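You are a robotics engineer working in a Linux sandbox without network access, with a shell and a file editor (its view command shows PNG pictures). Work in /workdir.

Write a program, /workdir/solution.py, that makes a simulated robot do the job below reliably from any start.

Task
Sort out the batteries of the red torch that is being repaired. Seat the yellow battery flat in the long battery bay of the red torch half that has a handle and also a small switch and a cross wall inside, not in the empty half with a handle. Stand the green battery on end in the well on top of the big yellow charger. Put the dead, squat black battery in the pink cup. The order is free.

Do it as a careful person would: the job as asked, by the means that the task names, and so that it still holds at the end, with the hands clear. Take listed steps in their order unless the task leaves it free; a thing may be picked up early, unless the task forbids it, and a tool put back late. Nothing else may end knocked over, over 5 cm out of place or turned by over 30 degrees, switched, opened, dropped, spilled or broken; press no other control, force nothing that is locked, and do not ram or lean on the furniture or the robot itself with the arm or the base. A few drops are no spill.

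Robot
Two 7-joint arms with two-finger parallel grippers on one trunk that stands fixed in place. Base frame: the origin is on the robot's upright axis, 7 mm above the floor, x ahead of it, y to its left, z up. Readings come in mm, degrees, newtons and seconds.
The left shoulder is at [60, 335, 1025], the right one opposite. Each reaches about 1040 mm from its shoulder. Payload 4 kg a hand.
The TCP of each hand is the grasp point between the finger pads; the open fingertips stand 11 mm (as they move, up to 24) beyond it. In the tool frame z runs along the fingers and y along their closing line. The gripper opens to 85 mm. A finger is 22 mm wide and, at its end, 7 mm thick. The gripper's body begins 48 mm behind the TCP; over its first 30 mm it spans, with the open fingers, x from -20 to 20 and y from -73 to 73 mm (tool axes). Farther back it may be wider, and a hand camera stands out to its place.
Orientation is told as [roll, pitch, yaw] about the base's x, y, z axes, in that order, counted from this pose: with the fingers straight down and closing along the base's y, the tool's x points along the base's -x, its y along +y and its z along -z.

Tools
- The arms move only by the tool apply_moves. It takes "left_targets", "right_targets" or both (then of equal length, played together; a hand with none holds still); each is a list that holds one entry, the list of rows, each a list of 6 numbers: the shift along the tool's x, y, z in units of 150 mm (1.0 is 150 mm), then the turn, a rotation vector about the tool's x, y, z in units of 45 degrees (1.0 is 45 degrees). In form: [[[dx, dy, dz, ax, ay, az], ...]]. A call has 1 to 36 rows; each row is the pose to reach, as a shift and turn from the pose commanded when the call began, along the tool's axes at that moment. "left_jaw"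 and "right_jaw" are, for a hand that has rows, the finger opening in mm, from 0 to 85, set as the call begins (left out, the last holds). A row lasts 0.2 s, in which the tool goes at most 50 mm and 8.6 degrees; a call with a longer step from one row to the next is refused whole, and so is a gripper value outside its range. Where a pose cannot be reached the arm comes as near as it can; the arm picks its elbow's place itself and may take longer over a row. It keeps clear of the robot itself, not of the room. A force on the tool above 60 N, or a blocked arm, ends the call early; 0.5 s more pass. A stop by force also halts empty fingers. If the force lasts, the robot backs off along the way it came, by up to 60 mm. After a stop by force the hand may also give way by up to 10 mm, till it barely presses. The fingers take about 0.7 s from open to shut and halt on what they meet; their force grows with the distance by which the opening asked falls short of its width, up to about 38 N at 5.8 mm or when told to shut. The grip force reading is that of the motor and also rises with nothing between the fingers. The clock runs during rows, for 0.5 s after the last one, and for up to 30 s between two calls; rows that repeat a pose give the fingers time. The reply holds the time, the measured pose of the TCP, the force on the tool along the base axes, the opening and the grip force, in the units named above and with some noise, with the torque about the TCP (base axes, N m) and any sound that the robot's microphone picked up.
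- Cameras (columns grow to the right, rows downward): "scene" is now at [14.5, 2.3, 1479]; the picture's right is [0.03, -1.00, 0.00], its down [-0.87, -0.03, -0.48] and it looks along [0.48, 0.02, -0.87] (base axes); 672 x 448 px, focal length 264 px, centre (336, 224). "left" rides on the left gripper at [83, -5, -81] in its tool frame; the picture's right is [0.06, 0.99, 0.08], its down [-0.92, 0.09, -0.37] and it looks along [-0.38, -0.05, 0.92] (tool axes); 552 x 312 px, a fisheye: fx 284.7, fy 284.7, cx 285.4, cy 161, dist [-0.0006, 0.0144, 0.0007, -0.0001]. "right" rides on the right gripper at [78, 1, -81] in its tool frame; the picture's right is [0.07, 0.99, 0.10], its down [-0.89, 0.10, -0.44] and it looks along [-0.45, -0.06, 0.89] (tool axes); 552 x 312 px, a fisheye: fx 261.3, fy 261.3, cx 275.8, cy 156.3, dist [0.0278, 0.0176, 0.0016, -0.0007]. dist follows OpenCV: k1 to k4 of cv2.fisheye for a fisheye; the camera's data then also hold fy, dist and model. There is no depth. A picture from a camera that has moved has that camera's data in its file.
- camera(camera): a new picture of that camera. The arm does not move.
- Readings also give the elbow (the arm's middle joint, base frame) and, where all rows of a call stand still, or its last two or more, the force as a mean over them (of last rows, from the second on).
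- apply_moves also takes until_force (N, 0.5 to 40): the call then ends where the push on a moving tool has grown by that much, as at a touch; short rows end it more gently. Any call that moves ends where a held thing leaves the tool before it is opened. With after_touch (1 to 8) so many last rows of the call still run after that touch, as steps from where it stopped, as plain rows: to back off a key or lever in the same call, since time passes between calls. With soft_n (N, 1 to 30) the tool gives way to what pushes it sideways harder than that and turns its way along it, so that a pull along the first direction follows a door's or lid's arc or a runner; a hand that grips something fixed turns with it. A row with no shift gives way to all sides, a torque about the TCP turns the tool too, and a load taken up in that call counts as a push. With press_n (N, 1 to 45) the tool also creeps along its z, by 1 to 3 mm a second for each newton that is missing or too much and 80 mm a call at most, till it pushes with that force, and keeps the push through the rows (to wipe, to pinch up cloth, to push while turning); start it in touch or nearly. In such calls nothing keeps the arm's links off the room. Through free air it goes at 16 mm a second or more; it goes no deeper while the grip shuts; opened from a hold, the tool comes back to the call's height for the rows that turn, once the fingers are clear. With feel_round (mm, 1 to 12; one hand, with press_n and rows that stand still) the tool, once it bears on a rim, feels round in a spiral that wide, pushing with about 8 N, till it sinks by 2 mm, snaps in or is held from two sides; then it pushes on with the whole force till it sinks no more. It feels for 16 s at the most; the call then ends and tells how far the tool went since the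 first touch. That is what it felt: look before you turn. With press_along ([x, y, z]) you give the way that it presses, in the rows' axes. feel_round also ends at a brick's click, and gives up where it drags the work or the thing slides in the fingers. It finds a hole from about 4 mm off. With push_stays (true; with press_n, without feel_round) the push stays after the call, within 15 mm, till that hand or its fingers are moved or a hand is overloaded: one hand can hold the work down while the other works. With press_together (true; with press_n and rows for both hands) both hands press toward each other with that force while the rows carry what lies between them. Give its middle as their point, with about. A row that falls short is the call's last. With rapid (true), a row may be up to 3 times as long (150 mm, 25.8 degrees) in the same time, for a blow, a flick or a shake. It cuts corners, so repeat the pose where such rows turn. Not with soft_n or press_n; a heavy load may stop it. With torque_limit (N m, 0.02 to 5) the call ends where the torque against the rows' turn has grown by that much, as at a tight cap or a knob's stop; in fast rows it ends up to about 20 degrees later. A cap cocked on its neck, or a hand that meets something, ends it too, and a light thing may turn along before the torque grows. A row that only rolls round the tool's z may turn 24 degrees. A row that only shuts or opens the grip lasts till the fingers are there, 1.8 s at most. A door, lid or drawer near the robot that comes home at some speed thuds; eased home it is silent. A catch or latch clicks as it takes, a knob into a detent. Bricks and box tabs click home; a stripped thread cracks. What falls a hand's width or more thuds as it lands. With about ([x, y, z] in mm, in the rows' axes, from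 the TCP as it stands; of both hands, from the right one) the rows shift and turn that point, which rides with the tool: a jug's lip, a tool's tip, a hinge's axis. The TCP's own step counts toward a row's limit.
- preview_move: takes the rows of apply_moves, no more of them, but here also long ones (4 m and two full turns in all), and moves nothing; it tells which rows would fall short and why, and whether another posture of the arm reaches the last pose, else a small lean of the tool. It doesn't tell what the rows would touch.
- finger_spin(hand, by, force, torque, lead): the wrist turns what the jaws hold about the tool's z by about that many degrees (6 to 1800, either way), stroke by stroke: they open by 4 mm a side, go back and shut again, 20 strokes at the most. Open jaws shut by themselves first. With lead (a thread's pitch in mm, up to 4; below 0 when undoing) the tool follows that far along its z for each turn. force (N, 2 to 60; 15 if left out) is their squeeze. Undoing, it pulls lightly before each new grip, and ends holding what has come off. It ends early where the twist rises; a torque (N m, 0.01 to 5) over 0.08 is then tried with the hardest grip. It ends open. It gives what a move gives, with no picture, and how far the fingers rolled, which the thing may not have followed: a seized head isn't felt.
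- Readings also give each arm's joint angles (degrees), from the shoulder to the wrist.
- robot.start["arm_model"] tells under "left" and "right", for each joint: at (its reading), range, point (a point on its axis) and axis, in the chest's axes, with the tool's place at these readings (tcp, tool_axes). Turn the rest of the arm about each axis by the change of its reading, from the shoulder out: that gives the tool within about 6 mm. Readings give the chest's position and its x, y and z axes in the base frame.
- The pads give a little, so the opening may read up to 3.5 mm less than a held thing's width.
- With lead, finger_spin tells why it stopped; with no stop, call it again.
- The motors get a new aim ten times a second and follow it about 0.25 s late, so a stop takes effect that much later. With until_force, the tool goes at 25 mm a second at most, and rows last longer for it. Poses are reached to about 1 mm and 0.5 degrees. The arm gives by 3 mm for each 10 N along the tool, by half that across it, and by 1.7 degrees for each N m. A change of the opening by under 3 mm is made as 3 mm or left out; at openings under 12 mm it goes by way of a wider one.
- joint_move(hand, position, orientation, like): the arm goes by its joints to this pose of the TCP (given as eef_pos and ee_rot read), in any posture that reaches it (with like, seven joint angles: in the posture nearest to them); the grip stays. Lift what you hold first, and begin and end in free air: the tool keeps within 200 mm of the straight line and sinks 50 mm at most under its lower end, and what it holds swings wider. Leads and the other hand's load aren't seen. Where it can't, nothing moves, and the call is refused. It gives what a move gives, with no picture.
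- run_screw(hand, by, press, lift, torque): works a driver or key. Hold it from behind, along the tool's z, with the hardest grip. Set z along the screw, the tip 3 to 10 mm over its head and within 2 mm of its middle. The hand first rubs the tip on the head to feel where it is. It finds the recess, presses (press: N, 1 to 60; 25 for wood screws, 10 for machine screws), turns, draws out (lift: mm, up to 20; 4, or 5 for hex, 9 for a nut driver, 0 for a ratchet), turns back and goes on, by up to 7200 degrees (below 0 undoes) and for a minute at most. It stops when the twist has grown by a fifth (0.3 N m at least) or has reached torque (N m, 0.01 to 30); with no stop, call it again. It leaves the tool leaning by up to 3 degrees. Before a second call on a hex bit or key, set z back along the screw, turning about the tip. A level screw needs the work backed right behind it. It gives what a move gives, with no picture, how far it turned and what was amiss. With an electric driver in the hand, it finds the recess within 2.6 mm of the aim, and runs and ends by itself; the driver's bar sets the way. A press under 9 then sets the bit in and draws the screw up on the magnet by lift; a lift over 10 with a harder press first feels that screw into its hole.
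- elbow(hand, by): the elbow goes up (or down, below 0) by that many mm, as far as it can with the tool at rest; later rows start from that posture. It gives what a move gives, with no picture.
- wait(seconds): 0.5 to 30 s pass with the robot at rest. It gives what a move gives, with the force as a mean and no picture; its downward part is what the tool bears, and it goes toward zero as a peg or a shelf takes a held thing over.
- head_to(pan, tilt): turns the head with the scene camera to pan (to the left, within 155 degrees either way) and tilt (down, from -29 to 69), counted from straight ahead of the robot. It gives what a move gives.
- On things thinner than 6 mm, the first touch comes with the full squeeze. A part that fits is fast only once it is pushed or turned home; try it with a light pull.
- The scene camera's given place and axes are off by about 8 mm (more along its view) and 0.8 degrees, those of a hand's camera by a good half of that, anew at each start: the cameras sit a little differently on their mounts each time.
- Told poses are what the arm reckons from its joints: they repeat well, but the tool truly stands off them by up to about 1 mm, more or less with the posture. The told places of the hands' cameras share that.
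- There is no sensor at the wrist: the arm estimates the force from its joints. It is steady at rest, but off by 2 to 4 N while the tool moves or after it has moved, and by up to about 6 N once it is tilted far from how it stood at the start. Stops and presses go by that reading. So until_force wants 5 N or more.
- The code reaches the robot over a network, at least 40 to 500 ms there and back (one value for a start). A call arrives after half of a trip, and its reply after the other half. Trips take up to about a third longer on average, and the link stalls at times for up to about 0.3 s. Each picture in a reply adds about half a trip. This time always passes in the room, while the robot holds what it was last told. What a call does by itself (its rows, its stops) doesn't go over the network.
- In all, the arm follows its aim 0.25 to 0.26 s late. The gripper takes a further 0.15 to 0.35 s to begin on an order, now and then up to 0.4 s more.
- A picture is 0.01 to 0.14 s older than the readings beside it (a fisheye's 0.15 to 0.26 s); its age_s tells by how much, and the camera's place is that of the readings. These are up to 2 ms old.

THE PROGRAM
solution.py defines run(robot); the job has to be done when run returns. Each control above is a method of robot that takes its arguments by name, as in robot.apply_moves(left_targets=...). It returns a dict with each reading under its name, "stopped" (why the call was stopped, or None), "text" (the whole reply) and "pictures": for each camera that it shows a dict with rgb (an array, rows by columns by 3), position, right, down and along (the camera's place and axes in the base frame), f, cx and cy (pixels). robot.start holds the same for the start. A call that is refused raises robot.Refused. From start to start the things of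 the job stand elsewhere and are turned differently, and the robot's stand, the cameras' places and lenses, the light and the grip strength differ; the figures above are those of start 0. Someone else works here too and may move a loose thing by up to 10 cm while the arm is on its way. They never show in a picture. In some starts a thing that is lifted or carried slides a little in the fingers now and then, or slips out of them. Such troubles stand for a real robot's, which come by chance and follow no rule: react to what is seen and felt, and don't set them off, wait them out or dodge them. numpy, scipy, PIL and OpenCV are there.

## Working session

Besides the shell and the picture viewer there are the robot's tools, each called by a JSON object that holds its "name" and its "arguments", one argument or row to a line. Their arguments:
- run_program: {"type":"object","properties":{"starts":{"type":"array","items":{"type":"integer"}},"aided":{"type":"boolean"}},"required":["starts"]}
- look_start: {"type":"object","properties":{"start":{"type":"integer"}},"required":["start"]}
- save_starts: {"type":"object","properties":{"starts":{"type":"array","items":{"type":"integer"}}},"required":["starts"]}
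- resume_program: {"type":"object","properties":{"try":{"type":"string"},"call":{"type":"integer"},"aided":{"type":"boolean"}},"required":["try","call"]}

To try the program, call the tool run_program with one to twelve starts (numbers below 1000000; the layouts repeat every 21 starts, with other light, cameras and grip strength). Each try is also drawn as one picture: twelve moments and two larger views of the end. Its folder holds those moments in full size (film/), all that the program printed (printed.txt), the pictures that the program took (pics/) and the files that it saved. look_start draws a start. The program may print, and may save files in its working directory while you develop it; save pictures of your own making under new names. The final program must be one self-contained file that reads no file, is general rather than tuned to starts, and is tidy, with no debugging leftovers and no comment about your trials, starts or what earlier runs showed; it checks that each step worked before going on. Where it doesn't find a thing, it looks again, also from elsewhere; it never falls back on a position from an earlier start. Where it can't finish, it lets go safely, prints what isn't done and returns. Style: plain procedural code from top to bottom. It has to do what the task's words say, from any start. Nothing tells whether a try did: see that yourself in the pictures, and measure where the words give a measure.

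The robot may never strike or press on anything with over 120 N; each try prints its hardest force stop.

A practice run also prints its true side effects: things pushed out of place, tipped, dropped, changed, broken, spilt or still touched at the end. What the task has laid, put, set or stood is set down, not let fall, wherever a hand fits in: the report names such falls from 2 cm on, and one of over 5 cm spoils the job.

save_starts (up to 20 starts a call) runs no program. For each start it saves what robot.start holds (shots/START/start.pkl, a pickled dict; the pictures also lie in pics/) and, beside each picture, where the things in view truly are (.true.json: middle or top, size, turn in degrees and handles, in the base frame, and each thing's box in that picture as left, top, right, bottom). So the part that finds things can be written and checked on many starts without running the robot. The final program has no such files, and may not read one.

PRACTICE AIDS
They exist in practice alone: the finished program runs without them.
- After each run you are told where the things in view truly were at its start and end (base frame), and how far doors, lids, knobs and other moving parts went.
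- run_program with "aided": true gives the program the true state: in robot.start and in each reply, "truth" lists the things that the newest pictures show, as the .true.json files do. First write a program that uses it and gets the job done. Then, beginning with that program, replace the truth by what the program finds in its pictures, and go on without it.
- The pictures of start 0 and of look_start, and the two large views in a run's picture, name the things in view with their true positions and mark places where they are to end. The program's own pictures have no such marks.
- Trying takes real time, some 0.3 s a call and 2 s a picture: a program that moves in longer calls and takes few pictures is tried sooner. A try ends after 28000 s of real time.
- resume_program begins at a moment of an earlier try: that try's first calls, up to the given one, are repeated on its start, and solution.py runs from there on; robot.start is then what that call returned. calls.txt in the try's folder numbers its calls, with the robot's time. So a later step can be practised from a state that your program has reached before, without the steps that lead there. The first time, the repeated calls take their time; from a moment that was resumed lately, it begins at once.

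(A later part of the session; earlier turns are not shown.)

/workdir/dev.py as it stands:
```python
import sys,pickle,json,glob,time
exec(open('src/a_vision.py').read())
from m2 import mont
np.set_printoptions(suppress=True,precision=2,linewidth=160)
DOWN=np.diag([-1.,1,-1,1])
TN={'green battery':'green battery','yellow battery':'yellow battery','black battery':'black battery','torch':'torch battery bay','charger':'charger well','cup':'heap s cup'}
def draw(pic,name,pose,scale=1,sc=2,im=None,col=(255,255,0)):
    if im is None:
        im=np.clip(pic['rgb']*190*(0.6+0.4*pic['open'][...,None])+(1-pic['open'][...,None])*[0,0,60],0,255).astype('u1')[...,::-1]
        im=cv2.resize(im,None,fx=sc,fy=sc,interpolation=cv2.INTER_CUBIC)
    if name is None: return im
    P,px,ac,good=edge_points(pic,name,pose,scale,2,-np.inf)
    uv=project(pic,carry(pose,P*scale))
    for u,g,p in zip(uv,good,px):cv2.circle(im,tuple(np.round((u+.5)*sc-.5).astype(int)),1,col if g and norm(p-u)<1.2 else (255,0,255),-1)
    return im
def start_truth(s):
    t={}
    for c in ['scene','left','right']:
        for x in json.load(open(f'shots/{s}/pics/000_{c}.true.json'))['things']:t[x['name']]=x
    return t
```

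```bash
cd /workdir && cat src/c_job.py; cat src/z_debug.py; cat mk.sh pr.sh lg.py ed.py
```

```text
# ---------------------------------------------------------------- choosing grips and places

TARGETS = {"green battery": "charger", "yellow battery": "torch", "black battery": "cup"}


def up_axis(pose):
    """The index of the body axis nearest to the vertical, and its upward direction in the body frame."""
    index = int(np.argmax(abs(pose[2, :3])))
    return index, np.eye(3)[index] * np.sign(pose[2, index])


def final_poses(job, name, pose):
    """Where the battery may end, each with a cost that favours terminals toward the contacts."""
    index, up = up_axis(pose)
    if name == "green battery":
        return [(cost, shift(z=79.5) @ turn("z", yaw) @ turn("y", pitch))
                for pitch, cost in ((90, 0), (-90, 15)) for yaw in (0, 180)]
    if name == "yellow battery" and index == 2:
        return [(cost, shift(z=20) @ turn("z", yaw) @ turn("x", 0 if up[2] > 0 else 180))
                for yaw, cost in ((0, 0), (180, 15))]
    if name == "black battery" and index != 2:
        return [(0, shift(z=27) @ turn("z", yaw) @ upright_on(up)) for yaw in range(0, 360, 30)]
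    return []


def upright_on(up):
    """A turn that points this body direction upward."""
    pose = np.eye(4)
    pose[:3, :3] = np.roll(up, 1), np.cross(up, np.roll(up, 1)), up
    return pose


def interim_poses(job, name, pose):
    """Bare places close by where the battery can be set on another face, to be gripped anew."""
    half = SHAPES[name]["half"]
    index = 2 if up_axis(pose)[0] == 0 else 0
    rest = shift(z=half[index]) @ upright_on(np.eye(3)[index])
    options = []
    for x, y, yaw in itertools.product(*[(-60, -30, -10, 0, 10, 30, 60)] * 2, range(0, 360, 30)):
        goal = shift(pose[0, 3] + x, pose[1, 3] + y, job["bench"]) @ turn("z", yaw) @ rest
        foot = patch(goal, -half - 7, half + 7)
        foot = foot[foot[:, 2] < job["bench"] - 6] + (0, 0, 7)
        own = (abs(carry(inv(pose), foot + (0, 0, 10))) < half + 3).all(1)
        bare = np.max([resample(likeness(pic, "bench"), project(pic, foot)[None])[0] for pic in job["views"][name]], 0)
        cost = 25 * np.mean((1 - bare) * ~own) + np.hypot(x, y) / 30 + max(0, 45 - on_bench(job, goal[:, 3])) / 3
        options.append((cost + crowding(job, foot + (0, 0, 10), name) / 5, yaw, goal))
    options.sort(key=lambda option: option[0])
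    return [(cost, goal) for yaw in range(0, 360, 30) for cost, _, goal in [o for o in options if o[1] == yaw][:3]]


def grips(name, pose, goal):
    """Tool poses in the battery's frame from which it can be both taken up and put down, with cost and width."""
    half = SHAPES[name]["half"]
    (first, up), (second, later_up) = up_axis(pose), up_axis(goal)
    if up @ later_up < 0:
        return
    for closing, side in itertools.product({1, 2} - {first, second}, (1, -1)):
        frame = np.eye(4)
        frame[:3, 1], frame[:3, 2] = side * np.eye(3)[closing], up
        frame[:3, 0] = np.cross(frame[:3, 1], up)
        if first != second:
            corner = shift(*(up + later_up) * (half - (19, 13, 12)))
            for lean in range(15, 76, 5):
                tilt = turn("y", lean * (later_up @ frame[:3, 0]))
                grip = corner @ frame @ tilt @ UPRIGHT @ shift(z=-10)
                end_on = name != "black battery" and grip[0, 0] * grip[0, 3] > 0  # the camera would see just the end
                yield (lean / 15 - 3) ** 2 + 30 * end_on, grip, 2 * half[closing]
        else:
            depth = {"yellow battery": 13.5, "black battery": 12, "green battery": 28}[name]
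            for tilt in [0] if name == "black battery" else range(-35, 26, 5):
                tips = up * (half[first] - depth + 11 * np.sin(np.radians(abs(tilt))))
                grip = shift(*tips) @ frame @ turn("y", tilt) @ UPRIGHT @ shift(z=-fingertip(2 * half[closing]))
                yield (tilt / 15) ** 2 + (frame[0, 0] < -0.5), grip, 2 * half[closing]


def choose_plan(job, name, target):
    """The cheapest hand, grip and goal; with no target the goal is on the bench."""
    pose = job["things"][name]["pose"]
    base = shift(z={"torch": 8, "cup": 60}.get(target, 0)) @ job["things"][target]["pose"] if target else np.eye(4)
    height = {"torch": TRAVEL_HEIGHT, "charger": 105, "cup": 110}.get(target, 50)
    best = {"cost": np.inf}
    for goal_cost, goal in (final_poses if target else interim_poses)(job, name, pose):
        for (grip_cost, grip, width), hand in itertools.product(grips(name, pose, goal), HANDS):
            cost = goal_cost + grip_cost if target != "cup" or width < 40 else np.inf  # wider jaws jam in the cup
            for tool in (pose @ grip, base @ goal @ grip):
                if cost < best["cost"]:
                    cost += strain(hand, tool, height)[0] + crowding(job, carry(tool, hand_points(width + 10)), name)
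            if cost < best["cost"]:
                best = {"cost": cost, "hand": hand, "grip": grip, "width": width, "goal": goal}
    return dict(best, name=name, target=target, height=height) if best["cost"] < np.inf else None


# ---------------------------------------------------------------- taking up and putting down

def still_there(job, pic, name):
    """Checks a thing's pose against a picture from close by and corrects it. False if it seems to have been moved."""
    thing, best = job["things"][name], (0.0, None)
    for x, y in ((0, 0), (4, 0), (-4, 0), (0, 4), (0, -4)):
        pose, _, hits = fit_edges([pic], name, shift(x, y) @ thing["pose"], [2, 2, 1, 0, 0, 1, 0],
                                  scale=thing["scale"])
        if share_of(hits) > best[0] + 0.05 and max(apart(pose, thing["pose"])) < 8:
            best = share_of(hits), pose
    if best[0] > 0.5:
        remember(job, name, best[1], thing["scale"])
        return True
    doubted, job["doubted"][name] = job["doubted"].get(name), thing["pose"]
    return doubted is not None and apart(doubted, thing["pose"])[0] < 4  # it has since been found there again


def holds(job, plan):
    """True while the jaws stand at the battery's width; a lost one is next sought under the hand."""
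    hand = plan["hand"]
    if hand in job["held"] and job["reply"]["stopped"]:
        job["reply"] = job["robot"].wait(seconds=0.5)
    if hand in job["held"] and abs(opening_of(job, hand) - plan["width"]) > 5:
        print(f"The {plan['name']} slipped out of the fingers.")
        remember(job, plan["name"], tool_pose(job, hand) @ job["held"].pop(hand)[1], 1.0)
    return hand in job["held"]


def measure_hold(job, plan, pic):
    """Finds how the battery now sits between the fingers, where it may have slid or swung."""
    name, hold = job["held"][plan["hand"]]
    tool, pads = tool_pose(job, plan["hand"]), shift(z=12)
    freedom = [5, 2, 5, 0.3, 1 if name == "black battery" else 5, 0.3, 0]
    best = 0, hold
    for drop, angle in itertools.product((0, 6), (0, -12, 12, -25, 25, -45, 45)):
        start = shift(z=-drop) @ tool @ pads @ turn("y", angle) @ inv(pads) @ hold
        pose, _, hits = fit_edges([pic], name, start, freedom, tool[:3, :3], job["things"][name]["scale"], search=12)
        distance, angle = apart(pose, tool @ hold)
        merit = (hits.sum() - 0.5 * (~hits).sum()) * (1 - distance / 150 - angle / 150)
        if merit > best[0] and (abs(carry(inv(pose) @ tool, (0, 0, 12))) < SHAPES[name]["half"] + 10).all():
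            best = merit, inv(tool) @ pose
    job["held"][plan["hand"]] = name, best[1]


def take_up(job, plan):
    name, hand, grip = plan["name"], plan["hand"], plan["grip"]
    above = raised(job["things"][name]["pose"] @ grip, hand_points(plan["width"]),
                   carry(job["things"][name]["pose"], corners(*SHAPES[name]["bounds"]))[:, 2].max() + 25)
    if not travel(job, hand, above, jaw=plan["width"] + 14):
        return False
    if not still_there(job, take_picture(job, hand), name):
        return False
    tool = job["things"][name]["pose"] @ grip
    if not lower(job, hand, tool, 8) and apart(tool, tool_pose(job, hand))[0] > 3:
        return False
    set_jaw(job, hand, 0)
    if abs(opening_of(job, hand) - plan["width"]) > 4:
        set_jaw(job, hand, plan["width"] + 14)
        return False
    job["held"][hand] = name, inv(grip)
    job["taken from"] = job["things"][name]["pose"]
    return True


def tool_for(job, plan, pose):
    """The tool pose that brings the held battery to this pose."""
    return pose @ inv(job["held"][plan["hand"]][1])


def goal_of(job, plan):
    return job["things"][plan["target"]]["pose"] @ plan["goal"] if plan["target"] else plan["goal"]


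def bring_over(job, plan, lift):
    """Carries the battery to this height over its goal, checking there how it sits and where the goal is."""
    hand, target = plan["hand"], plan["target"]
    for _ in range(4):
        arrived = travel(job, hand, tool_for(job, plan, shift(z=lift) @ goal_of(job, plan)), plan["height"])
        if not holds(job, plan) or not arrived:
            return False
        pic = take_picture(job, hand)
        measure_hold(job, plan, pic)
        hide_load(job, hand, pic)
        if target is None or still_there(job, pic, target):
            return go(job, hand, tool_for(job, plan, shift(z=lift) @ goal_of(job, plan))) and holds(job, plan)
        if not locate(job, target) or not holds(job, plan):
            return False
        if strain(hand, tool_for(job, plan, goal_of(job, plan)), lift)[0] == np.inf:
            return False
    return False


def height_left(job, plan):
    """How far the held battery is still above its goal."""
    return (tool_pose(job, plan["hand"]) @ job["held"][plan["hand"]][1])[2, 3] - goal_of(job, plan)[2, 3]


def let_go(job, plan, wider):
    hand = plan["hand"]
    set_jaw(job, hand, opening_of(job, hand) + wider)
    name, hold = job["held"].pop(hand)
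    remember(job, name, tool_pose(job, hand) @ hold, job["things"][name]["scale"])


def put_on_bench(job, plan):
    if not bring_over(job, plan, 25):
        return False
    lower(job, plan["hand"], tool_for(job, plan, shift(z=-3) @ goal_of(job, plan)), 6)
    if not holds(job, plan) or height_left(job, plan) > 12:
        return False
    let_go(job, plan, 14)
    return True


def put_in_well(job, plan):
    hand = plan["hand"]
    for _ in range(3):
        if not bring_over(job, plan, 68):
            return False
        lower(job, hand, tool_for(job, plan, shift(z=-3) @ goal_of(job, plan)), 7)
        if not holds(job, plan):
            return False
        if height_left(job, plan) < 12:
            let_go(job, plan, 16)
            return go(job, hand, shift(z=15) @ job["aim"][hand] @ shift(z=-35))
        go(job, hand, shift(z=68 - height_left(job, plan)) @ job["aim"][hand], 10)
    return False


def put_in_cup(job, plan):
    """Lowers the battery as far as the fingers fit into the cup, and narrows them before they come out."""
    hand = plan["hand"]
    if not bring_over(job, plan, 105):
        return False
    cup = job["things"]["cup"]
    tool = tool_for(job, plan, goal_of(job, plan))
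    tool[2, 3] = max(tool[2, 3], job["bench"] + 90 * cup["scale"] - 34 + fingertip(plan["width"]))
    lower(job, hand, tool, 6)
    if not holds(job, plan) or height_left(job, plan) > 35:
        return False
    let_go(job, plan, 3.5)
    go(job, hand, shift(z=5) @ job["aim"][hand], 5)
    set_jaw(job, hand, 20)
    return go(job, hand, shift(z=50) @ job["aim"][hand], 10)


def put_in_bay(job, plan):
    """Sets the rear end in ahead of the low rib, draws it back to the rib, then lowers the front and presses."""
    hand = plan["hand"]

    def tool_at(ahead, lift, pitch):
        seat = shift(ahead, 0, 20 + lift) @ turn("y", pitch) @ shift(z=-20) @ plan["goal"]
        return tool_for(job, plan, job["things"]["torch"]["pose"] @ seat)

    if not bring_over(job, plan, 40):
        return False
    entered = go(job, hand, tool_at(2, 30, -5)) and lower(job, hand, tool_at(2, 7, -5), 6)
    if entered and go(job, hand, tool_at(-2, 7, -5), 2):
        lower(job, hand, tool_at(-2, 2, 0), 6)
    if not holds(job, plan) or height_left(job, plan) > 10:
        return False
    go(job, hand, shift(z=1.5) @ job["aim"][hand])
    let_go(job, plan, 8)
    go(job, hand, shift(z=35) @ job["aim"][hand], 10)
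    press_home(job, hand)
    return True


def press_home(job, hand):
    """Presses the yellow battery down between rib and contact springs with the shut fingers."""
    set_jaw(job, hand, 0)
    tips = carry(job["aim"][hand], [(-11, 0, fingertip(0)), (11, 0, fingertip(0))])
    spot = carry(job["things"]["torch"]["pose"], (15, 0, 35))
    touch = shift(*(spot - (*tips.mean(0)[:2], tips[:, 2].min()))) @ job["aim"][hand]
    go(job, hand, shift(z=18) @ touch)
    lower(job, hand, shift(z=-7) @ touch, 15)
    go(job, hand, shift(z=30) @ touch)


def put_back(job, plan):
    """Sets a battery that could not be placed down where it was taken from."""
    hand, back = plan["hand"], dict(plan, target=None, goal=job["taken from"])
    if holds(job, back) and not put_on_bench(job, back) and holds(job, back):
        lower(job, hand, shift(z=-height_left(job, back) - 3) @ job["aim"][hand], 6)
        let_go(job, back, 14)


# ---------------------------------------------------------------- the job

def is_in_place(job, name):
    """Judges from the latest views of its target whether a battery is where it belongs."""
    target = TARGETS[name]
    pics, base = job["views"][target], job["things"][target]["pose"]
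    if target == "cup":
        inside = patch(base, (-10, -10, 36), (10, 10, 36))
        return colour_at(pics, "black", inside) - colour_at(pics, "pink", inside) > 0.3
    for _, goal in final_poses(job, name, np.eye(4)):
        freedom = [3, 3, 5, 6, 6, 4, 0] if target == "torch" else [4, 4, 8, 2, 2, 8, 0]
        pose, _, hits = fit_edges(pics, name, base @ goal, freedom,
                                  above=job["bench"] + (28 if target == "torch" else 80))
        off = abs(carry(inv(base), pose[:3, 3]) - goal[:3, 3])
        lean = np.degrees(np.arccos(min(1, abs(pose[2, :3]).max())))
        limits = (4, 6, 2.5, 3) if target == "torch" else (8, 8, 6, 12)
        if share_of(hits) > 0.55 and (np.r_[off, lean] < limits).all():
            remember(job, name, pose, 1.0)
            return True
    return False


def sort_battery(job, name):
    """Looks, plans, takes up and puts down, again and again till the battery is seen in its place."""
    target = TARGETS[name]
    put = {"charger": put_in_well, "cup": put_in_cup, "torch": put_in_bay, None: put_on_bench}
    for attempts_left in range(9, -1, -1):
        if not locate(job, target):
            print(f"The {target} is not to be found.")
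            return False
        if is_in_place(job, name):
            return True
        if not attempts_left:
            break
        if not locate(job, name):
            print(f"The {name} is not to be found.")
            return False
        map_clutter(job, job["survey"] + job["views"][target] + job["views"][name])
        plan = choose_plan(job, name, target) or choose_plan(job, name, None)
        if plan is None:
            print(f"No hand can take the {name} where it lies.")
            return False
        if take_up(job, plan) and not put[plan["target"]](job, plan):
            put_back(job, plan)
    return False


def run(robot):
    job = {"robot": robot, "reply": robot.start, "bench": 760.0, "things": {}, "views": {}, "held": {},
           "doubted": {}, "at work": set(HANDS), "fix": {camera: np.zeros(6) for camera in (*HANDS, "scene")}}
    job["aim"] = {hand: tool_pose(job, hand) for hand in HANDS}
    job["scene"] = view_scene(job)
    pics = calibrate(job)
    if pics is None:
        print("Not done: the bench was not recognised, so no battery was moved.")
        return
    job["survey"] = pics + [job["scene"]]
    done = {name: sort_battery(job, name) for name in TARGETS}
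    for hand in set(job["at work"]):
        park(job, hand)
    for name, target in TARGETS.items():
        print(f"Done: the {name} is in the {target}." if done[name] else f"Not done: the {name} is not in the {target}.")


# ---- development logging
import pickle as _pk, sys as _sys, time as _time, traceback as _tb
np.set_printoptions(suppress=True, precision=1, linewidth=200)
_LOG = {"pics": [], "calls": [], "focus": ()}
def _d(v):
    if isinstance(v, np.ndarray) and v.shape == (4, 4):
        i = int(np.argmax(abs(v[2, :3])))
        return f"<{v[:3,3]} yaw{heading(v[:3, 0 if i else 2]):.1f} up{'xyz'[i]}{'+' if v[2,i]>0 else '-'} lean{np.degrees(np.arccos(min(1,abs(v[2,i])))):.1f}>"
    if isinstance(v, np.ndarray) and v.dtype == bool: return f"{v.sum()}/{len(v)}"
    if isinstance(v, (float, np.floating)): return f"{v:.3g}"
    if isinstance(v, tuple): return "(" + ", ".join(_d(x) for x in v) + ")"
    if isinstance(v, dict): return "{" + ", ".join(f"{k}:{_d(x)}" for k, x in v.items()) + "}"
    return str(v)
def _wrap(fn, after):
    f = globals()[fn]
    def g(*a, **k):
        r = f(*a, **k)
        after(r, *a, **k)
        return r
    globals()[fn] = g
def _stack():
    f, o = _sys._getframe(), []
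    while f:
        if f.f_code.co_filename == _stack.__code__.co_filename and f.f_code.co_name[0] not in "_<" and f.f_code.co_name not in ("g", "run", "sort_battery"): o.append(f.f_code.co_name)
        f = f.f_back
    return o
def _a_follow(r, job, hand, poses, jaw=None, **k):
    R = job["reply"]; st = _stack()
    if not r or not (set(st) & {"calibrate", "view_spot", "park"}):
        print(f"  mv c{_LOG['n']} t{R['t']} {'<'.join(st[:2])} {hand[0]} {poses[-1][:3,3]} e{tool_pose(job,hand)[:3,3]-poses[-1][:3,3]} {apart(tool_pose(job,hand),poses[-1])[1]:.1f} j{np.array(R[hand+'_joint angles']).astype(int)} F{R[hand+'_force']} w{R[hand+'_grip_width']} {'' if r else 'FALSE'} {(R['stopped'] or '').replace('the force on the tool changed by as much as was asked','TOUCH').split('; the commanded')[0]} {[(k,v) for k,v in R.items() if 'sound' in k or 'hear' in k or 'micro' in k] or ''}")
def _a_pic(r, job, camera):
    r["id"] = len(_LOG["pics"]); raw = dict(_LOG["last"]["pictures"][camera])
    _LOG["pics"].append(dict(camera=camera, raw=raw, tool=tool_pose(job, camera) if camera in HANDS else None, opening=opening_of(job, camera) if camera in HANDS else None, held=dict(job["held"]), joints=job["reply"].get(camera + "_joint angles"), stack=_stack(), things=dict(job["things"]), truth=_LOG["last"].get("truth")))
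    if _LOG["last"].get("truth") and _LOG["focus"] and "view_spot" not in _stack():
        print("     truth", r["id"], "; ".join(f"{t['name'][:7]} {np.array(t.get('centre',t.get('top'))).astype(int)} {t['yaw']:.0f} {t.get('tilt','')}" for t in _LOG["last"]["truth"] if t["name"] in _LOG["focus"]))
def _a_fit(r, pics, name, start, *a, **k):
    st = _stack()
    _LOG["shares"] = _LOG.get("shares", []) + [f'{r[2].sum()}/{len(r[2])}'] if st[0] in ("still_there", "measure_hold") else []
    if st[0] == "is_in_place" and r[2].any():
        print(f"   fit {st[0]} {name} pics{[p['id'] for p in pics]} {_d(r)} d{r[0][:3,3]-start[:3,3]} r{rotvec(r[0]@inv(start))}")
def _a_place(r, job, name):
    extra = ""
    if name[0] == "b":
        P = patch(job["things"]["cup"]["pose"], (-10, -10, 36), (10, 10, 36)); V = job["views"]["cup"]
        extra = _d((colour_at(V, "black", P), colour_at(V, "pink", P), brightness_at(V, P)))
    print("INPLACE", name, r, extra)
_wrap("follow", _a_follow); _wrap("take_picture", _a_pic); _wrap("fit_edges", _a_fit); _wrap("is_in_place", _a_place)
_wrap("solve_mounts", lambda r, views, z: print("CAL", z, _d(r), f"{r[0]:.2f}", [np.round(v[0]["fix"], 2).tolist() for v in views]))
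_wrap("recognise", lambda r, job, pics, name, spot, guess=None: (print("SEE", name, [p["id"] for p in pics], spot, _d(r)), _LOG["calls"].append((name, [p["id"] for p in pics], spot, guess, r))))
_wrap("choose_plan", lambda r, job, name, target, *a: print("PLAN", _d(r)))
_wrap("swing", lambda r, job, hand, goal, joints: _a_follow(r, job, hand, [goal]) or (abs(joints - job["reply"][hand+"_joint angles"]).max() > 25 and print("   LIKE", joints.astype(int), job["reply"][hand+"_joint angles"])))
_st, _mh = still_there, measure_hold
def _w_st(job, pic, name):
    a = job["things"][name]["pose"]; _LOG["shares"] = []; r = _st(job, pic, name); b = job["things"][name]["pose"]
    print(f"   THERE {name} p{pic['id']} {r} {' '.join(_LOG['shares'][:7])} d{b[:3,3]-a[:3,3]} r{rotvec(b@inv(a))[2]:.1f} {_d(b)}"); return r
def _w_mh(job, plan, pic):
    a = job["held"][plan["hand"]][1]; _LOG["shares"] = []; r = _mh(job, plan, pic); b = job["held"][plan["hand"]][1]
    print(f"   HOLD {plan['name']} p{pic['id']} {r} {' '.join(_LOG['shares'][:7])} d{b[:3,3]-a[:3,3]} r{rotvec(b@inv(a))} {_d(tool_pose(job, plan['hand']) @ b)}"); return r
still_there, measure_hold = _w_st, _w_mh
_sb = sort_battery
def sort_battery(job, name):
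    _LOG["focus"] = (name, {"g": "charger well", "b": "heap s cup", "y": "torch battery bay"}[name[0]]); _LOG["job"] = job
    return _sb(job, name)
_run = run
class _Proxy:
    def __init__(s, r): s._r = r; s.start = r.start; s.Refused = r.Refused
    def __getattr__(s, n):
        def call(**k):
            _LOG["n"] = _LOG.get("n", 0) + 1
            try: r = getattr(s._r, n)(**k)
            except s.Refused as e:
                print("REFUSED", n, e); _LOG["last"] = {"text": "refused"}; raise
            _LOG["last"] = r
            return r
        return call
def run(robot):
    t = _time.process_time()
    try: _run(_Proxy(robot))
    finally:
        job = {k: v for k, v in _LOG.pop("job", {}).items() if k not in ("robot", "views", "scene", "survey")}
        _pk.dump(dict(_LOG, job=job), open("log.pkl", "wb"))
        print("cpu", round(_time.process_time() - t))
        open("full.txt", "w").write("\n".join(_LINES) + "\n")
_LINES = []
import builtins as _b
def print(*a):
    line = " ".join(str(x) for x in a); _LINES.append(line)
    if not line.startswith((" ", "SEE", "PLAN", "INPLACE", "CAL", "cpu")): _b.print(line)
cat src/a_vision.py src/b_motion.py src/c_job.py > solution.py
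[ "$1" = dbg ] && cat src/z_debug.py >> solution.py
[ -n "$2" ] && cat $2 >> solution.py
python3 -c "exec(open('solution.py').read())"
# usage: pr.sh run start [extra filter]
f=$(find runs/$(printf %03d $1)_start$2 -name full.txt)
if [ "$3" = all ]; then cut -c1-240 $f; else grep -E "^[^ ]|THERE|LIKE|HOLD|FALSE|truth|fit " $f | cut -c1-220; fi
import os
os.environ['OMP_NUM_THREADS']='1';os.environ['OPENBLAS_NUM_THREADS']='1'
exec(open('dev.py').read())
exec(open('src/b_motion.py').read()); exec(open('src/c_job.py').read())
def load(run):
    run,_,st=str(run).partition(':')
    d=glob.glob(f'runs/{int(run):03d}_start{st or "*"}')[0]
    f=glob.glob(d+'/**/log.pkl',recursive=True)[0]
    return pickle.load(open(f,'rb'))
def getpic(L,i,load_hidden=False):
    e=L['pics'][i]
    pic=develop(e['raw'],L['job']['fix'][e['camera']].copy())
    if e['tool'] is not None: hide_fingers(pic,e['tool'],e['opening'])
    if load_hidden and e['camera'] in e['held']:
        name,hold=e['held'][e['camera']]; half=SHAPES[name]['half']+2.5
        paint(pic["open"], project(pic, patch(e['tool'] @ hold, -half, half)), 0)
    pic['id']=i
    return pic
def show(L,i,sc=2,gain=1):
    e=L['pics'][i];pic=getpic(L,i)
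    im=draw(dict(pic,rgb=np.maximum(pic['rgb'],0)**0.7*gain),None,None,sc=sc)
    nxt=L['pics'][min(i+1,len(L['pics'])-1)]
    for n,t in e['things'].items():
        if e['camera'] in e['held'] and e['held'][e['camera']][0]==n:
            draw(pic,n,e['tool']@e['held'][e['camera']][1],t['scale'],sc,im)
        else: draw(pic,n,t['pose'],t['scale'],sc,im)
    cv2.putText(im,f"{i} {e['stack'][:2]}",(3,14),0,.45,(255,255,0),1)
    return im
if sys.argv[0]=='lg.py':
    L=load(sys.argv[1]); sc=float(sys.argv[2])
    ims=[show(L,int(i),sc) for i in sys.argv[3:]]
    mont(ims,'v/a.png',min(len(ims),2 if sc>1.1 else 3))
class F:
    def __init__(s,p): s.p='src/'+p+'.py'; s.t=open(s.p).read()
    def rep(s,a,b,new):
        i=s.t.index(a); j=s.t.index(b,i+1) if b else len(s.t); s.t=s.t[:i]+new+s.t[j:]; s.save()
    def sub(s,a,b,n=1):
        assert s.t.count(a)>=1,a
        assert n==0 or s.t.count(a)==n,(a,s.t.count(a)); s.t=s.t.replace(a,b); s.save()
    def save(s): open(s.p,'w').write(s.t)
A,B,C,Z=F('a_vision'),F('b_motion'),F('c_job'),F('z_debug')
```

```bash
cd /workdir && bash pr.sh 13 1 all | sed -n '/INPLACE green battery True/,/INPLACE yellow battery True/p' | cut -c1-210 | head -120; python3 lg.py 13:1 2 30 37 44 51
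```

```text
INPLACE green battery True 
SEE torch [25, 26] [559.4 234.4 766.8] (0.874, <[557.8 247.1 766.8] yaw-82.8 upz+ lean0.0>, 1)
INPLACE yellow battery False 
SEE yellow battery [27, 28] [ 602.  -122.   814.3] (0.975, <[ 625.1 -108.4  781.8] yaw-4.8 upz+ lean0.0>, 1.01)
PLAN {cost:2.08, hand:left, grip:<[-5.7  0.  25.7] yaw0.0 upz- lean15.0>, width:44, goal:<[ 0.  0. 20.] yaw0.0 upz+ lean0.0>, name:yellow battery, target:torch, height:135}
  mv c132 t282.6 cross<travel l [ 499.   198.7 1052.5] e[-0.2 -0.3 -0.4] 0.2 j[ 21  17   0  84   7  73 -21] F[-1.4, 0.3, 0.3] w85.1   
  mv c133 t285.2 cross<travel l [ 619.4 -107.9  915.4] e[ 0.2 -0.1 -0.2] 0.3 j[ 41  53   0  47   9  67 -40] F[0.9, 1.1, -0.8] w85.1   
  mv c134 t286.9 go<cross l [ 619.4 -107.9  846.1] e[ 0.1  0.1 -0.1] 0.2 j[ 42  56   0  54  10  57 -41] F[0.3, 0.1, 0.6] w85.1   
  mv c135 t289.3 set_jaw<travel l [ 619.5 -107.9  846. ] e[-0.1 -0.   0.1] 0.1 j[ 42  56   0  54  10  57 -41] F[0.4, 0.2, 0.6] w58.5   
     truth 29 yellow  [ 626 -111  781] -5 0; torch b [559 246 771] -83 
   THERE yellow battery p29 True 80/80 80/80 80/80 80/80 80/80 d[ 1.  -1.2 -1.3] r-0.2 <[ 626.1 -109.6  780.5] yaw-5.0 upz+ lean0.0>
  mv c138 t294.8 lower<take_up l [ 620.4 -109.1  806.2] e[-0.2  0.4 -0.4] 0.3 j[ 42  59   0  56  10  52 -42] F[-0.1, 0.3, -1.2] w58.5   
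  mv c139 t297.0 set_jaw<take_up l [ 620.3 -108.9  806.1] e[-0.1  0.   0.6] 0.2 j[ 42  59   0  56  10  52 -42] F[0.3, -0.9, -0.3] w44.1   
  mv c140 t299.3 go<cross l [ 620.3 -108.9  942.6] e[ 0.3 -0.5 -0. ] 0.1 j[ 41  52   0  44   9  71 -38] F[-1.1, -0.5, -3.0] w44.1   
  mv c141 t303.4 cross<travel l [589.2  74.8 949.5] e[0.1 0.4 0.4] 0.4 j[23 37  0 71 -3 64 22] F[0.5, 1.0, -3.2] w44.1   
  mv c142 t307.8 cross<travel l [557.1 252.8 942.6] e[ 0.7 -0.2  0.3] 0.3 j[  0  30   0  87 -16  61  90] F[-2.0, 1.1, -2.9] w44.1   
  mv c143 t309.8 go<cross l [557.1 252.8 852.6] e[-0.5 -0.7 -0.7] 0.3 j[ -2  37  -3  94 -18  47  94] F[-1.5, 0.0, -2.6] w44.1   
     truth 30 yellow  [558 246 827] -83 0; torch b [559 246 771] -83 
   HOLD yellow battery p30 None 27/27 22/22 26/30 20/22 21/47 16/24 0/9 d[ 0.2  0.2 -0.2] r[ 0.   0.2 -0.1] <[557.3 246.2 826.7] yaw-82.6 upz+ lean0.4>
   THERE torch p30 True 58/70 46/70 58/70 60/69 61/71 d[-0.5 -2.5 -0.1] r0.6 <[557.3 244.5 766.7] yaw-82.2 upz+ lean0.0>
  mv c146 t313.0 go<bring_over l [556.7 250.2 852.3] e[-0.  -0.2  0.4] 0.2 j[ -1  36  -2  94 -17  47  93] F[-1.7, 0.7, -4.5] w44.1   
  mv c147 t314.2 go<put_in_bay l [556.7 250.4 841.7] e[-0.   0.4 -0.5] 0.2 j[ -6  38  -5  96 -23  45 101] F[-0.7, 1.9, -2.6] w44.1   
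  mv c148 t316.6 lower<put_in_bay l [556.7 250.4 818.7] e[0.6 0.2 8.1] 0.4 j[ -7  40  -5  97 -23  43 102] F[-0.4, -0.2, -2.8] w44.1 FALSE stopped in row 8 (left hand): TOUCH 
  mv c150 t320.1 go<cross l [557.3 250.6 946.1] e[-0.2  0.1  0.4] 0.1 j[ -6  29  -4  89 -20  60  94] F[-0.3, 0.1, -2.8] w44.1   
  mv c151 t324.6 cross<travel l [589.1  73.6 949.2] e[ 0.4  0.1 -0.7] 0.3 j[20 37 -3 71 -5 64 24] F[-0.9, 1.4, -4.3] w44.1   
  mv c152 t328.9 cross<travel l [ 620.4 -108.9  942.4] e[ 0.3 -0.1 -0.4] 0.1 j[ 41  52   0  44   8  71 -38] F[0.1, -0.2, -2.2] w44.1   
  mv c153 t331.1 go<cross l [ 620.4 -108.9  831. ] e[-0.   0.2 -0.2] 0.1 j[ 42  57   1  54   9  56 -40] F[0.1, 1.7, -3.3] w44.1   
     truth 31 yellow  [ 626 -110  806] -5 1; torch b [559 245 771] -83 
   HOLD yellow battery p31 None 26/26 22/22 28/28 20/22 7/33 14/23 0/9 d[ 0.5 -0.2  0.5] r[-0.   2.3  0. ] <[ 626.7 -109.2  805.2] yaw-5.0 upz+ lean2.2>
  mv c156 t334.2 go<bring_over l [ 620.8 -109.1  831.7] e[-0.1  0.  -0.1] 0.2 j[ 41  59   0  50   8  60 -39] F[0.1, 1.1, -4.5] w44.1   
  mv c157 t337.1 lower<put_on_bench l [ 620.8 -109.1  803.7] e[ 0.3 -0.1  4.4] 0.2 j[ 41  60   0  52   8  57 -39] F[0.0, -0.2, -2.0] w44.1 FALSE stopped in row 10 (left hand): TOUCH 
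  mv c159 t340.6 set_jaw<let_go l [ 621.1 -109.2  808.1] e[0. 0. 0.] 0.1 j[ 41  60   0  52   8  57 -39] F[0.1, 0.5, -0.1] w58.5   
SEE torch [32, 33] [557.3 244.5 766.7] (0.889, <[557.8 246.8 766.8] yaw-82.9 upz+ lean0.0>, 1)
INPLACE yellow battery False 
SEE yellow battery [34, 35] [ 626.4 -109.7  781.9] (0.971, <[ 625.4 -108.4  781.8] yaw-4.9 upz+ lean0.0>, 1)
PLAN {cost:2.84, hand:left, grip:<[-5.7  0.  25.7] yaw0.0 upz- lean15.0>, width:44, goal:<[ 0.  0. 20.] yaw0.0 upz+ lean0.0>, name:yellow battery, target:torch, height:135}
  mv c180 t383.7 cross<travel l [ 499.3  198.9 1052.7] e[-0.3 -0.1 -0.7] 0.3 j[ 20  17   0  84   7  73 -21] F[-1.1, 1.5, -0.2] w85.1   
  mv c181 t386.4 cross<travel l [ 619.7 -107.9  915.4] e[ 0.4 -0.   0.2] 0.2 j[ 41  53   0  48  10  66 -40] F[-1.0, 1.0, 0.3] w85.1   
  mv c182 t388.1 go<cross l [ 619.7 -107.9  846.1] e[-0.  -0.1  0.4] 0.2 j[ 41  56   0  54  10  57 -41] F[-0.5, 1.3, -0.6] w85.1   
  mv c183 t390.5 set_jaw<travel l [ 619.7 -107.9  846.2] e[-0.  -0.1  0.2] 0.1 j[ 41  56   0  54  10  57 -41] F[-0.5, 1.2, -0.6] w58.5   
     truth 36 yellow  [ 626 -111  781] -5 0; torch b [559 245 771] -83 
   THERE yellow battery p36 True 80/80 80/80 80/80 80/80 80/80 d[ 1.1 -1.  -0.7] r-0.2 <[ 626.5 -109.4  781.2] yaw-5.1 upz+ lean0.0>
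  mv c186 t396.1 lower<take_up l [ 620.8 -108.9  806.9] e[-0.9  0.4 -0.4] 0.2 j[ 42  59   0  56  11  53 -42] F[-0.9, -0.7, 0.3] w58.5   
  mv c187 t398.5 set_jaw<take_up l [ 620.5 -108.7  806.7] e[-0.1 -0.2 -0.6] 0.1 j[ 41  59   0  56  11  53 -42] F[-1.9, 0.3, -0.3] w44.1   
  mv c188 t400.9 go<cross l [ 620.4 -108.8  942.6] e[ 0.4 -0.  -0. ] 0.1 j[ 41  52   0  44   9  71 -39] F[-0.2, -1.0, -3.0] w44.1   
  mv c189 t405.0 cross<travel l [589.3  75.  949.6] e[ 0.4  0.1 -0.2] 0.3 j[23 37 -1 71 -2 64 22] F[-0.2, -0.2, -2.5] w44.1   
  mv c190 t409.4 cross<travel l [557.1 252.5 942.6] e[0.2 0.  0.2] 0.4 j[  0  30   0  87 -16  61  91] F[-0.2, -0.1, -3.9] w44.1   
  mv c191 t411.4 go<cross l [557.1 252.5 852.6] e[ 0.2 -0.1 -0.3] 0.4 j[ -2  37  -2  95 -18  47  95] F[-1.1, 0.6, -2.3] w44.1   
     truth 37 yellow  [559 246 828] -83 0; torch b [559 245 771] -83 
   HOLD yellow battery p37 None 27/27 22/22 25/30 19/22 6/46 15/23 0/9 d[ 0.7  0.4 -0.7] r[ 0.   0.8 -0.1] <[557.7 246.1 827.8] yaw-82.6 upz+ lean1.1>
   THERE torch p37 True 57/71 49/70 58/71 54/69 59/71 d[-0.6 -2.3 -0.1] r0.6 <[557.2 244.4 766.7] yaw-82.2 upz+ lean0.0>
  mv c194 t414.6 go<bring_over l [556.8 250.3 851.7] e[0.4 0.  0. ] 0.4 j[  0  36  -1  95 -17  47  93] F[0.0, -0.8, -1.3] w44.1   
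  mv c195 t415.8 go<put_in_bay l [556.8 250.4 841.1] e[-0.2  0.3 -0.5] 0.3 j[ -6  38  -5  96 -21  45  99] F[-2.4, 0.7, -3.1] w44.1   
  mv c196 t418.1 lower<put_in_bay l [556.8 250.4 818.1] e[-0.4 -0.5  9.2] 0.1 j[ -6  39  -6  97 -22  43 100] F[-0.1, 0.1, -3.1] w44.1 FALSE stopped in row 7 (left hand): TOUCH 
  mv c198 t421.5 go<cross l [556.4 249.9 945.2] e[0.  0.  0.6] 0.0 j[ -6  29  -5  89 -18  60  93] F[-1.7, 1.0, -3.4] w44.1   
  mv c199 t429.1 cross<travel l [ 620.8 -108.4  941.8] e[-0.2 -0.3 -0.4] 0.2 j[ 42  53   1  43   7  72 -37] F[0.1, -0.3, -3.4] w44.1   
  mv c200 t431.3 go<cross l [ 620.8 -108.4  831.1] e[ 0.   0.2 -0.6] 0.0 j[ 42  58   1  53   8  57 -40] F[0.4, -0.2, -2.2] w44.1   
     truth 38 yellow  [ 626 -110  806] -5 0; torch b [559 245 771] -83 
   HOLD yellow battery p38 None 25/25 22/22 28/28 19/22 21/47 14/23 0/9 d[ 0.8 -0.5 -0.2] r[ 0.   1.7 -0. ] <[ 627.5 -108.8  806.3] yaw-5.1 upz+ lean1.9>
  mv c203 t434.5 go<bring_over l [ 620.7 -108.9  830.9] e[0.2 0.4 0.1] 0.3 j[ 41  59   0  50   7  60 -38] F[0.2, 0.5, -2.9] w44.1   
  mv c204 t437.2 lower<put_on_bench l [ 620.7 -108.9  802.9] e[ 0.  -0.1  5.2] 0.1 j[ 41  60   1  52   7  57 -39] F[-0.8, -1.4, -2.4] w44.1 FALSE stopped in row 10 (left hand): TOUCH 
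  mv c206 t440.6 set_jaw<let_go l [ 620.7 -109.   808.1] e[ 0.   0.  -0.1] 0.0 j[ 41  60   1  51   7  57 -39] F[-0.3, -0.1, -0.9] w58.5   
SEE torch [39, 40] [557.2 244.4 766.7] (0.863, <[557.9 246.7 766.8] yaw-82.9 upz+ lean0.0>, 1)
INPLACE yellow battery False 
SEE yellow battery [41, 42] [ 626.5 -109.5  783.3] (0.971, <[ 624.6 -107.9  781.8] yaw-5.0 upz+ lean0.0>, 1.01)
PLAN {cost:2.71, hand:left, grip:<[-5.7  0.  25.7] yaw0.0 upz- lean15.0>, width:44, goal:<[ 0.  0. 20.] yaw0.0 upz+ lean0.0>, name:yellow battery, target:torch, height:135}
  mv c227 t483.4 cross<travel l [ 499.1  199.1 1052.7] e[-0.1 -0.7  0.2] 0.1 j[ 20  17  -1  84   7  73 -21] F[-1.2, 0.4, 1.9] w85.1   
  mv c228 t486.2 cross<travel l [ 618.9 -107.4  915.4] e[-0.1 -0.3 -0.4] 0.1 j[ 42  53   0  48   8  66 -39] F[-0.6, 0.4, -0.9] w85.1   
  mv c229 t487.9 go<cross l [ 618.9 -107.4  846.1] e[-0.3  0.5 -0.4] 0.1 j[ 42  56   1  54   9  57 -40] F[-2.7, 0.4, 0.6] w85.1   
  mv c230 t490.1 set_jaw<travel l [ 618.8 -107.2  845.9] e[-0.1  0.3  0.8] 0.1 j[ 42  56   1  54   9  57 -40] F[-0.4, -0.4, 0.3] w58.5   
     truth 43 yellow  [ 626 -111  781] -5 0; torch b [559 245 771] -83 
   THERE yellow battery p43 True 79/80 79/80 79/80 79/80 79/80 d[ 1.3 -1.3 -0.6] r-0.5 <[ 625.9 -109.2  781.2] yaw-5.5 upz+ lean0.0>
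  mv c233 t495.7 lower<take_up l [ 620.2 -108.7  806.9] e[-0.1 -0.7 -0.1] 0.5 j[ 42  59   1  55   9  53 -41] F[-2.0, -0.5, 0.7] w58.5   
  mv c234 t497.9 set_jaw<take_up l [ 620.2 -109.   806.9] e[0.  0.3 0.4] 0.1 j[ 42  59   1  56   9  53 -41] F[-1.6, -1.2, 0.6] w44.1   
  mv c235 t500.2 go<cross l [ 620.2 -108.9  942.6] e[ 0.   0.2 -0.2] 0.1 j[ 42  52   1  44   8  71 -38] F[-1.0, -0.4, -2.4] w44.1   
  mv c236 t504.3 cross<travel l [588.8  74.7 949.5] e[ 0.2 -0.3  0.2] 0.4 j[23 37  0 71 -3 64 22] F[-2.0, -0.5, -2.8] w44.1   
  mv c237 t508.7 cross<travel l [557.2 252.4 942.6] e[0.2 0.5 0.2] 0.2 j[ -1  30  -1  87 -15  61  90] F[-0.9, 0.4, -3.7] w44.1   
  mv c238 t510.7 go<cross l [557.2 252.4 852.6] e[-0.8 -0.4 -0.3] 0.2 j[ -1  36  -2  95 -18  47  95] F[0.1, -0.3, -1.3] w44.1   
     truth 44 yellow  [558 246 827] -83 0; torch b [559 245 771] -83 
   HOLD yellow battery p44 None 26/26 22/22 26/29 21/22 11/47 14/24 0/9 d[ 0.5  0.3 -0.2] r[ 0.   0.2 -0.1] <[557.2 245.9 827.3] yaw-82.7 upz+ lean0.2>
   THERE torch p44 True 56/71 55/70 56/71 47/69 58/71 d[-0.7 -2.3  0.1] r0.7 <[557.2 244.4 766.9] yaw-82.2 upz+ lean0.0>
  mv c241 t513.9 go<bring_over l [556.7 250.5 852.3] e[ 0.3 -0.  -0. ] 0.2 j[ -1  36  -2  95 -18  47  94] F[-0.4, 2.5, -4.1] w44.1   
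  mv c242 t515.0 go<put_in_bay l [556.7 250.7 841.7] e[ 0.5 -0.3 -0.2] 0.1 j[ -7  38  -6  96 -22  45 100] F[-0.9, -0.3, -3.2] w44.1   
  mv c243 t517.4 lower<put_in_bay l [556.7 250.7 818.7] e[0.6 0.8 8.1] 0.5 j[ -7  40  -7  97 -23  43 102] F[-0.8, 1.3, -2.0] w44.1 FALSE stopped in row 8 (left hand): TOUCH 
  mv c245 t520.8 go<cross l [557.3 251.5 946. ] e[-0.5 -1.3  0.4] 0.5 j[ -6  30  -5  89 -19  60  93] F[-2.1, 1.2, -3.2] w44.1   
  mv c246 t525.3 cross<travel l [588.5  73.9 949.1] e[ 0.3  0.6 -0.1] 0.2 j[21 37 -2 72 -5 64 24] F[-1.5, -0.5, -3.0] w44.1   
  mv c247 t529.5 cross<travel l [ 619.9 -108.3  942.3] e[-0.2 -0.5 -0.7] 0.2 j[ 41  52   0  44   9  71 -38] F[-1.5, 0.2, -3.7] w44.1   
  mv c248 t531.8 go<cross l [ 619.9 -108.3  831.6] e[-0.1 -0.1 -0. ] 0.2 j[ 42  57   1  54   9  56 -40] F[0.2, 0.7, -2.4] w44.1   
     truth 45 yellow  [ 626 -110  806] -6 2; torch b [559 245 771] -83 
   HOLD yellow battery p45 None 28/28 22/22 28/28 19/22 21/31 16/24 0/9 d[-0.1 -0.4  0.5] r[ 0.   1.9 -0. ] <[ 625.9 -109.   805.9] yaw-5.6 upz+ lean1.9>
  mv c251 t534.9 go<bring_over l [ 620.6 -108.8  832.3] e[0.1 0.5 0.3] 0.0 j[ 41  58   0  51   8  59 -39] F[-0.7, 0.5, -2.2] w44.1   
  mv c252 t537.7 lower<put_on_bench l [ 620.6 -108.8  804.3] e[ 0.9 -0.2  3.3] 0.1 j[ 41  60   0  52   8  56 -39] F[-0.5, 0.5, 2.3] w44.1   
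  mv c253 t540.7 set_jaw<let_go l [ 621.3 -109.   806.9] e[-0.9  0.8  0.5] 0.1 j[ 41  60   0  53   8  56 -39] F[0.7, -1.2, -0.1] w58.9   
SEE torch [46, 47] [557.2 244.4 766.9] (0.855, <[557.7 246.6 766.8] yaw-82.8 upz+ lean0.0>, 1)
INPLACE yellow battery False 
SEE yellow battery [48, 49] [ 625.8 -108.6  781.3] (0.974, <[ 624.1 -107.5  781.8] yaw-5.3 upz+ lean0.0>, 1.01)
PLAN {cost:2.68, hand:left, grip:<[-3.8  0.  25.2] yaw0.0 upz- lean10.0>, width:44, goal:<[ 0.  0. 20.] yaw0.0 upz+ lean0.0>, name:yellow battery, target:torch, height:135}
  mv c274 t583.4 cross<travel l [ 499.3  199.5 1052.4] e[ 0.3 -0.3 -0.3] 0.2 j[ 20  18   0  83   4  75 -18] F[-1.3, 0.5, 0.1] w85.1   
  mv c275 t586.3 cross<travel l [ 620.3 -107.2  914.7] e[-0.  -0.  -0.1] 0.3 j[ 40  57   0  38   5  76 -36] F[-0.3, -0.3, -0.2] w85.1   
  mv c276 t588.0 go<cross l [ 620.3 -107.2  845.6] e[-0.1 -0.   0.4] 0.4 j[ 40  59   0  46   5  65 -36] F[-3.1, 0.8, -0.8] w85.1   
  mv c277 t590.5 set_jaw<travel l [ 620.3 -107.2  845.7] e[-0.1 -0.1  0.1] 0.2 j[ 40  59   0  46   5  65 -36] F[-3.0, 0.8, -0.8] w58.5   
     truth 50 yellow  [ 625 -110  781] -6 0; torch b [559 245 771] -83 
   THERE yellow battery p50 True 80/80 80/80 80/80 80/80 80/80 d[ 1.1 -1.2 -1. ] r-0.4 <[ 625.2 -108.7  780.9] yaw-5.6 upz+ lean0.0>
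  mv c280 t596.0 lower<take_up l [ 621.4 -108.4  806.1] e[ 0.2 -0.3 -0.1] 0.2 j[ 40  62   0  48   5  61 -37] F[-0.1, -0.4, 1.0] w58.5   
  mv c281 t598.3 set_jaw<take_up l [ 621.5 -108.5  806.1] e[-0.1  0.1  0.1] 0.1 j[ 40  62   0  48   5  61 -37] F[-1.2, -0.6, 0.1] w44.1   
  mv c282 t600.7 go<cross l [ 621.5 -108.5  942.1] e[ 0.2 -0.2 -0.2] 0.1 j[ 40  57   0  33   5  80 -35] F[-0.9, 0.1, -1.8] w44.1   
  mv c283 t607.8 cross<travel l [557.2 250.4 942.1] e[-0.   0.4 -0.3] 0.3 j[  3  30   0  86 -11  61  85] F[-1.7, -0.8, -3.6] w44.1   
  mv c284 t609.7 go<cross l [557.2 250.4 852.1] e[-0.4 -0.   0. ] 0.3 j[  2  36  -1  93 -12  48  88] F[-0.7, 0.2, -1.3] w44.1   
     truth 51 yellow  [558 246 827] -83 0; torch b [559 245 771] -83 
   HOLD yellow battery p51 None 27/27 25/25 29/29 18/20 0/16 14/22 0/0 d[ 0.9  0.4 -0.4] r[-0.   1.1  0. ] <[557.  245.9 827.4] yaw-83.1 upz+ lean1.0>
   THERE torch p51 True 51/72 52/72 49/72 47/72 55/74 d[ 0.7 -0.8  0.8] r-0.3 <[558.4 245.8 767.7] yaw-83.1 upz+ lean0.0>
  mv c287 t613.1 go<bring_over l [558.3 250.  852.4] e[0.1 0.1 0.2] 0.2 j[  3  36   0  93 -11  48  86] F[-2.3, 0.5, -4.2] w44.1   
  mv c288 t614.2 go<put_in_bay l [558.3 250.1 842. ] e[-0.1 -0.4 -0.8] 0.1 j[ -2  38  -4  94 -15  46  92] F[-0.7, 0.6, -3.2] w44.1   
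  mv c289 t616.6 lower<put_in_bay l [558.3 250.1 819. ] e[ 0.1 -0.2  0.3] 0.1 j[ -2  40  -4  95 -15  43  93] F[-2.3, 0.6, -0.9] w44.1   
  mv c290 t618.4 go<put_in_bay l [557.8 254.1 819. ] e[-0.2 -0.6  0.6] 0.1 j[ -2  40  -4  96 -15  43  94] F[-1.3, 0.0, -2.8] w44.1   
  mv c291 t620.0 lower<put_in_bay l [558.  251.9 814.4] e[0.4 0.3 1. ] 0.1 j[  3  40   0  95 -13  43  89] F[-1.8, -0.2, 0.1] w44.1   
  mv c292 t621.1 go<put_in_bay l [558.2 252.  816.3] e[-0.1  0.4 -0.6] 0.1 j[  3  40   0  95 -13  43  89] F[-1.7, -0.4, -2.7] w44.1   
  mv c293 t623.3 set_jaw<let_go l [558.1 252.2 816.1] e[-0.   0.2 -0.4] 0.1 j[  3  40   0  95 -13  43  89] F[-2.0, -0.3, -0.5] w52.4   
  mv c294 t625.5 go<put_in_bay l [558.1 252.3 850.9] e[ 0.2 -0.2  0.5] 0.1 j[  3  37   0  93 -12  48  87] F[-0.6, 0.2, -0.6] w52.4   
  mv c295 t627.9 set_jaw<press_home l [558.2 252.2 851.1] e[ 0.  -0.2  0.1] 0.0 j[  3  37   0  93 -12  48  87] F[-0.6, 0.1, -0.6] w0.0   
```

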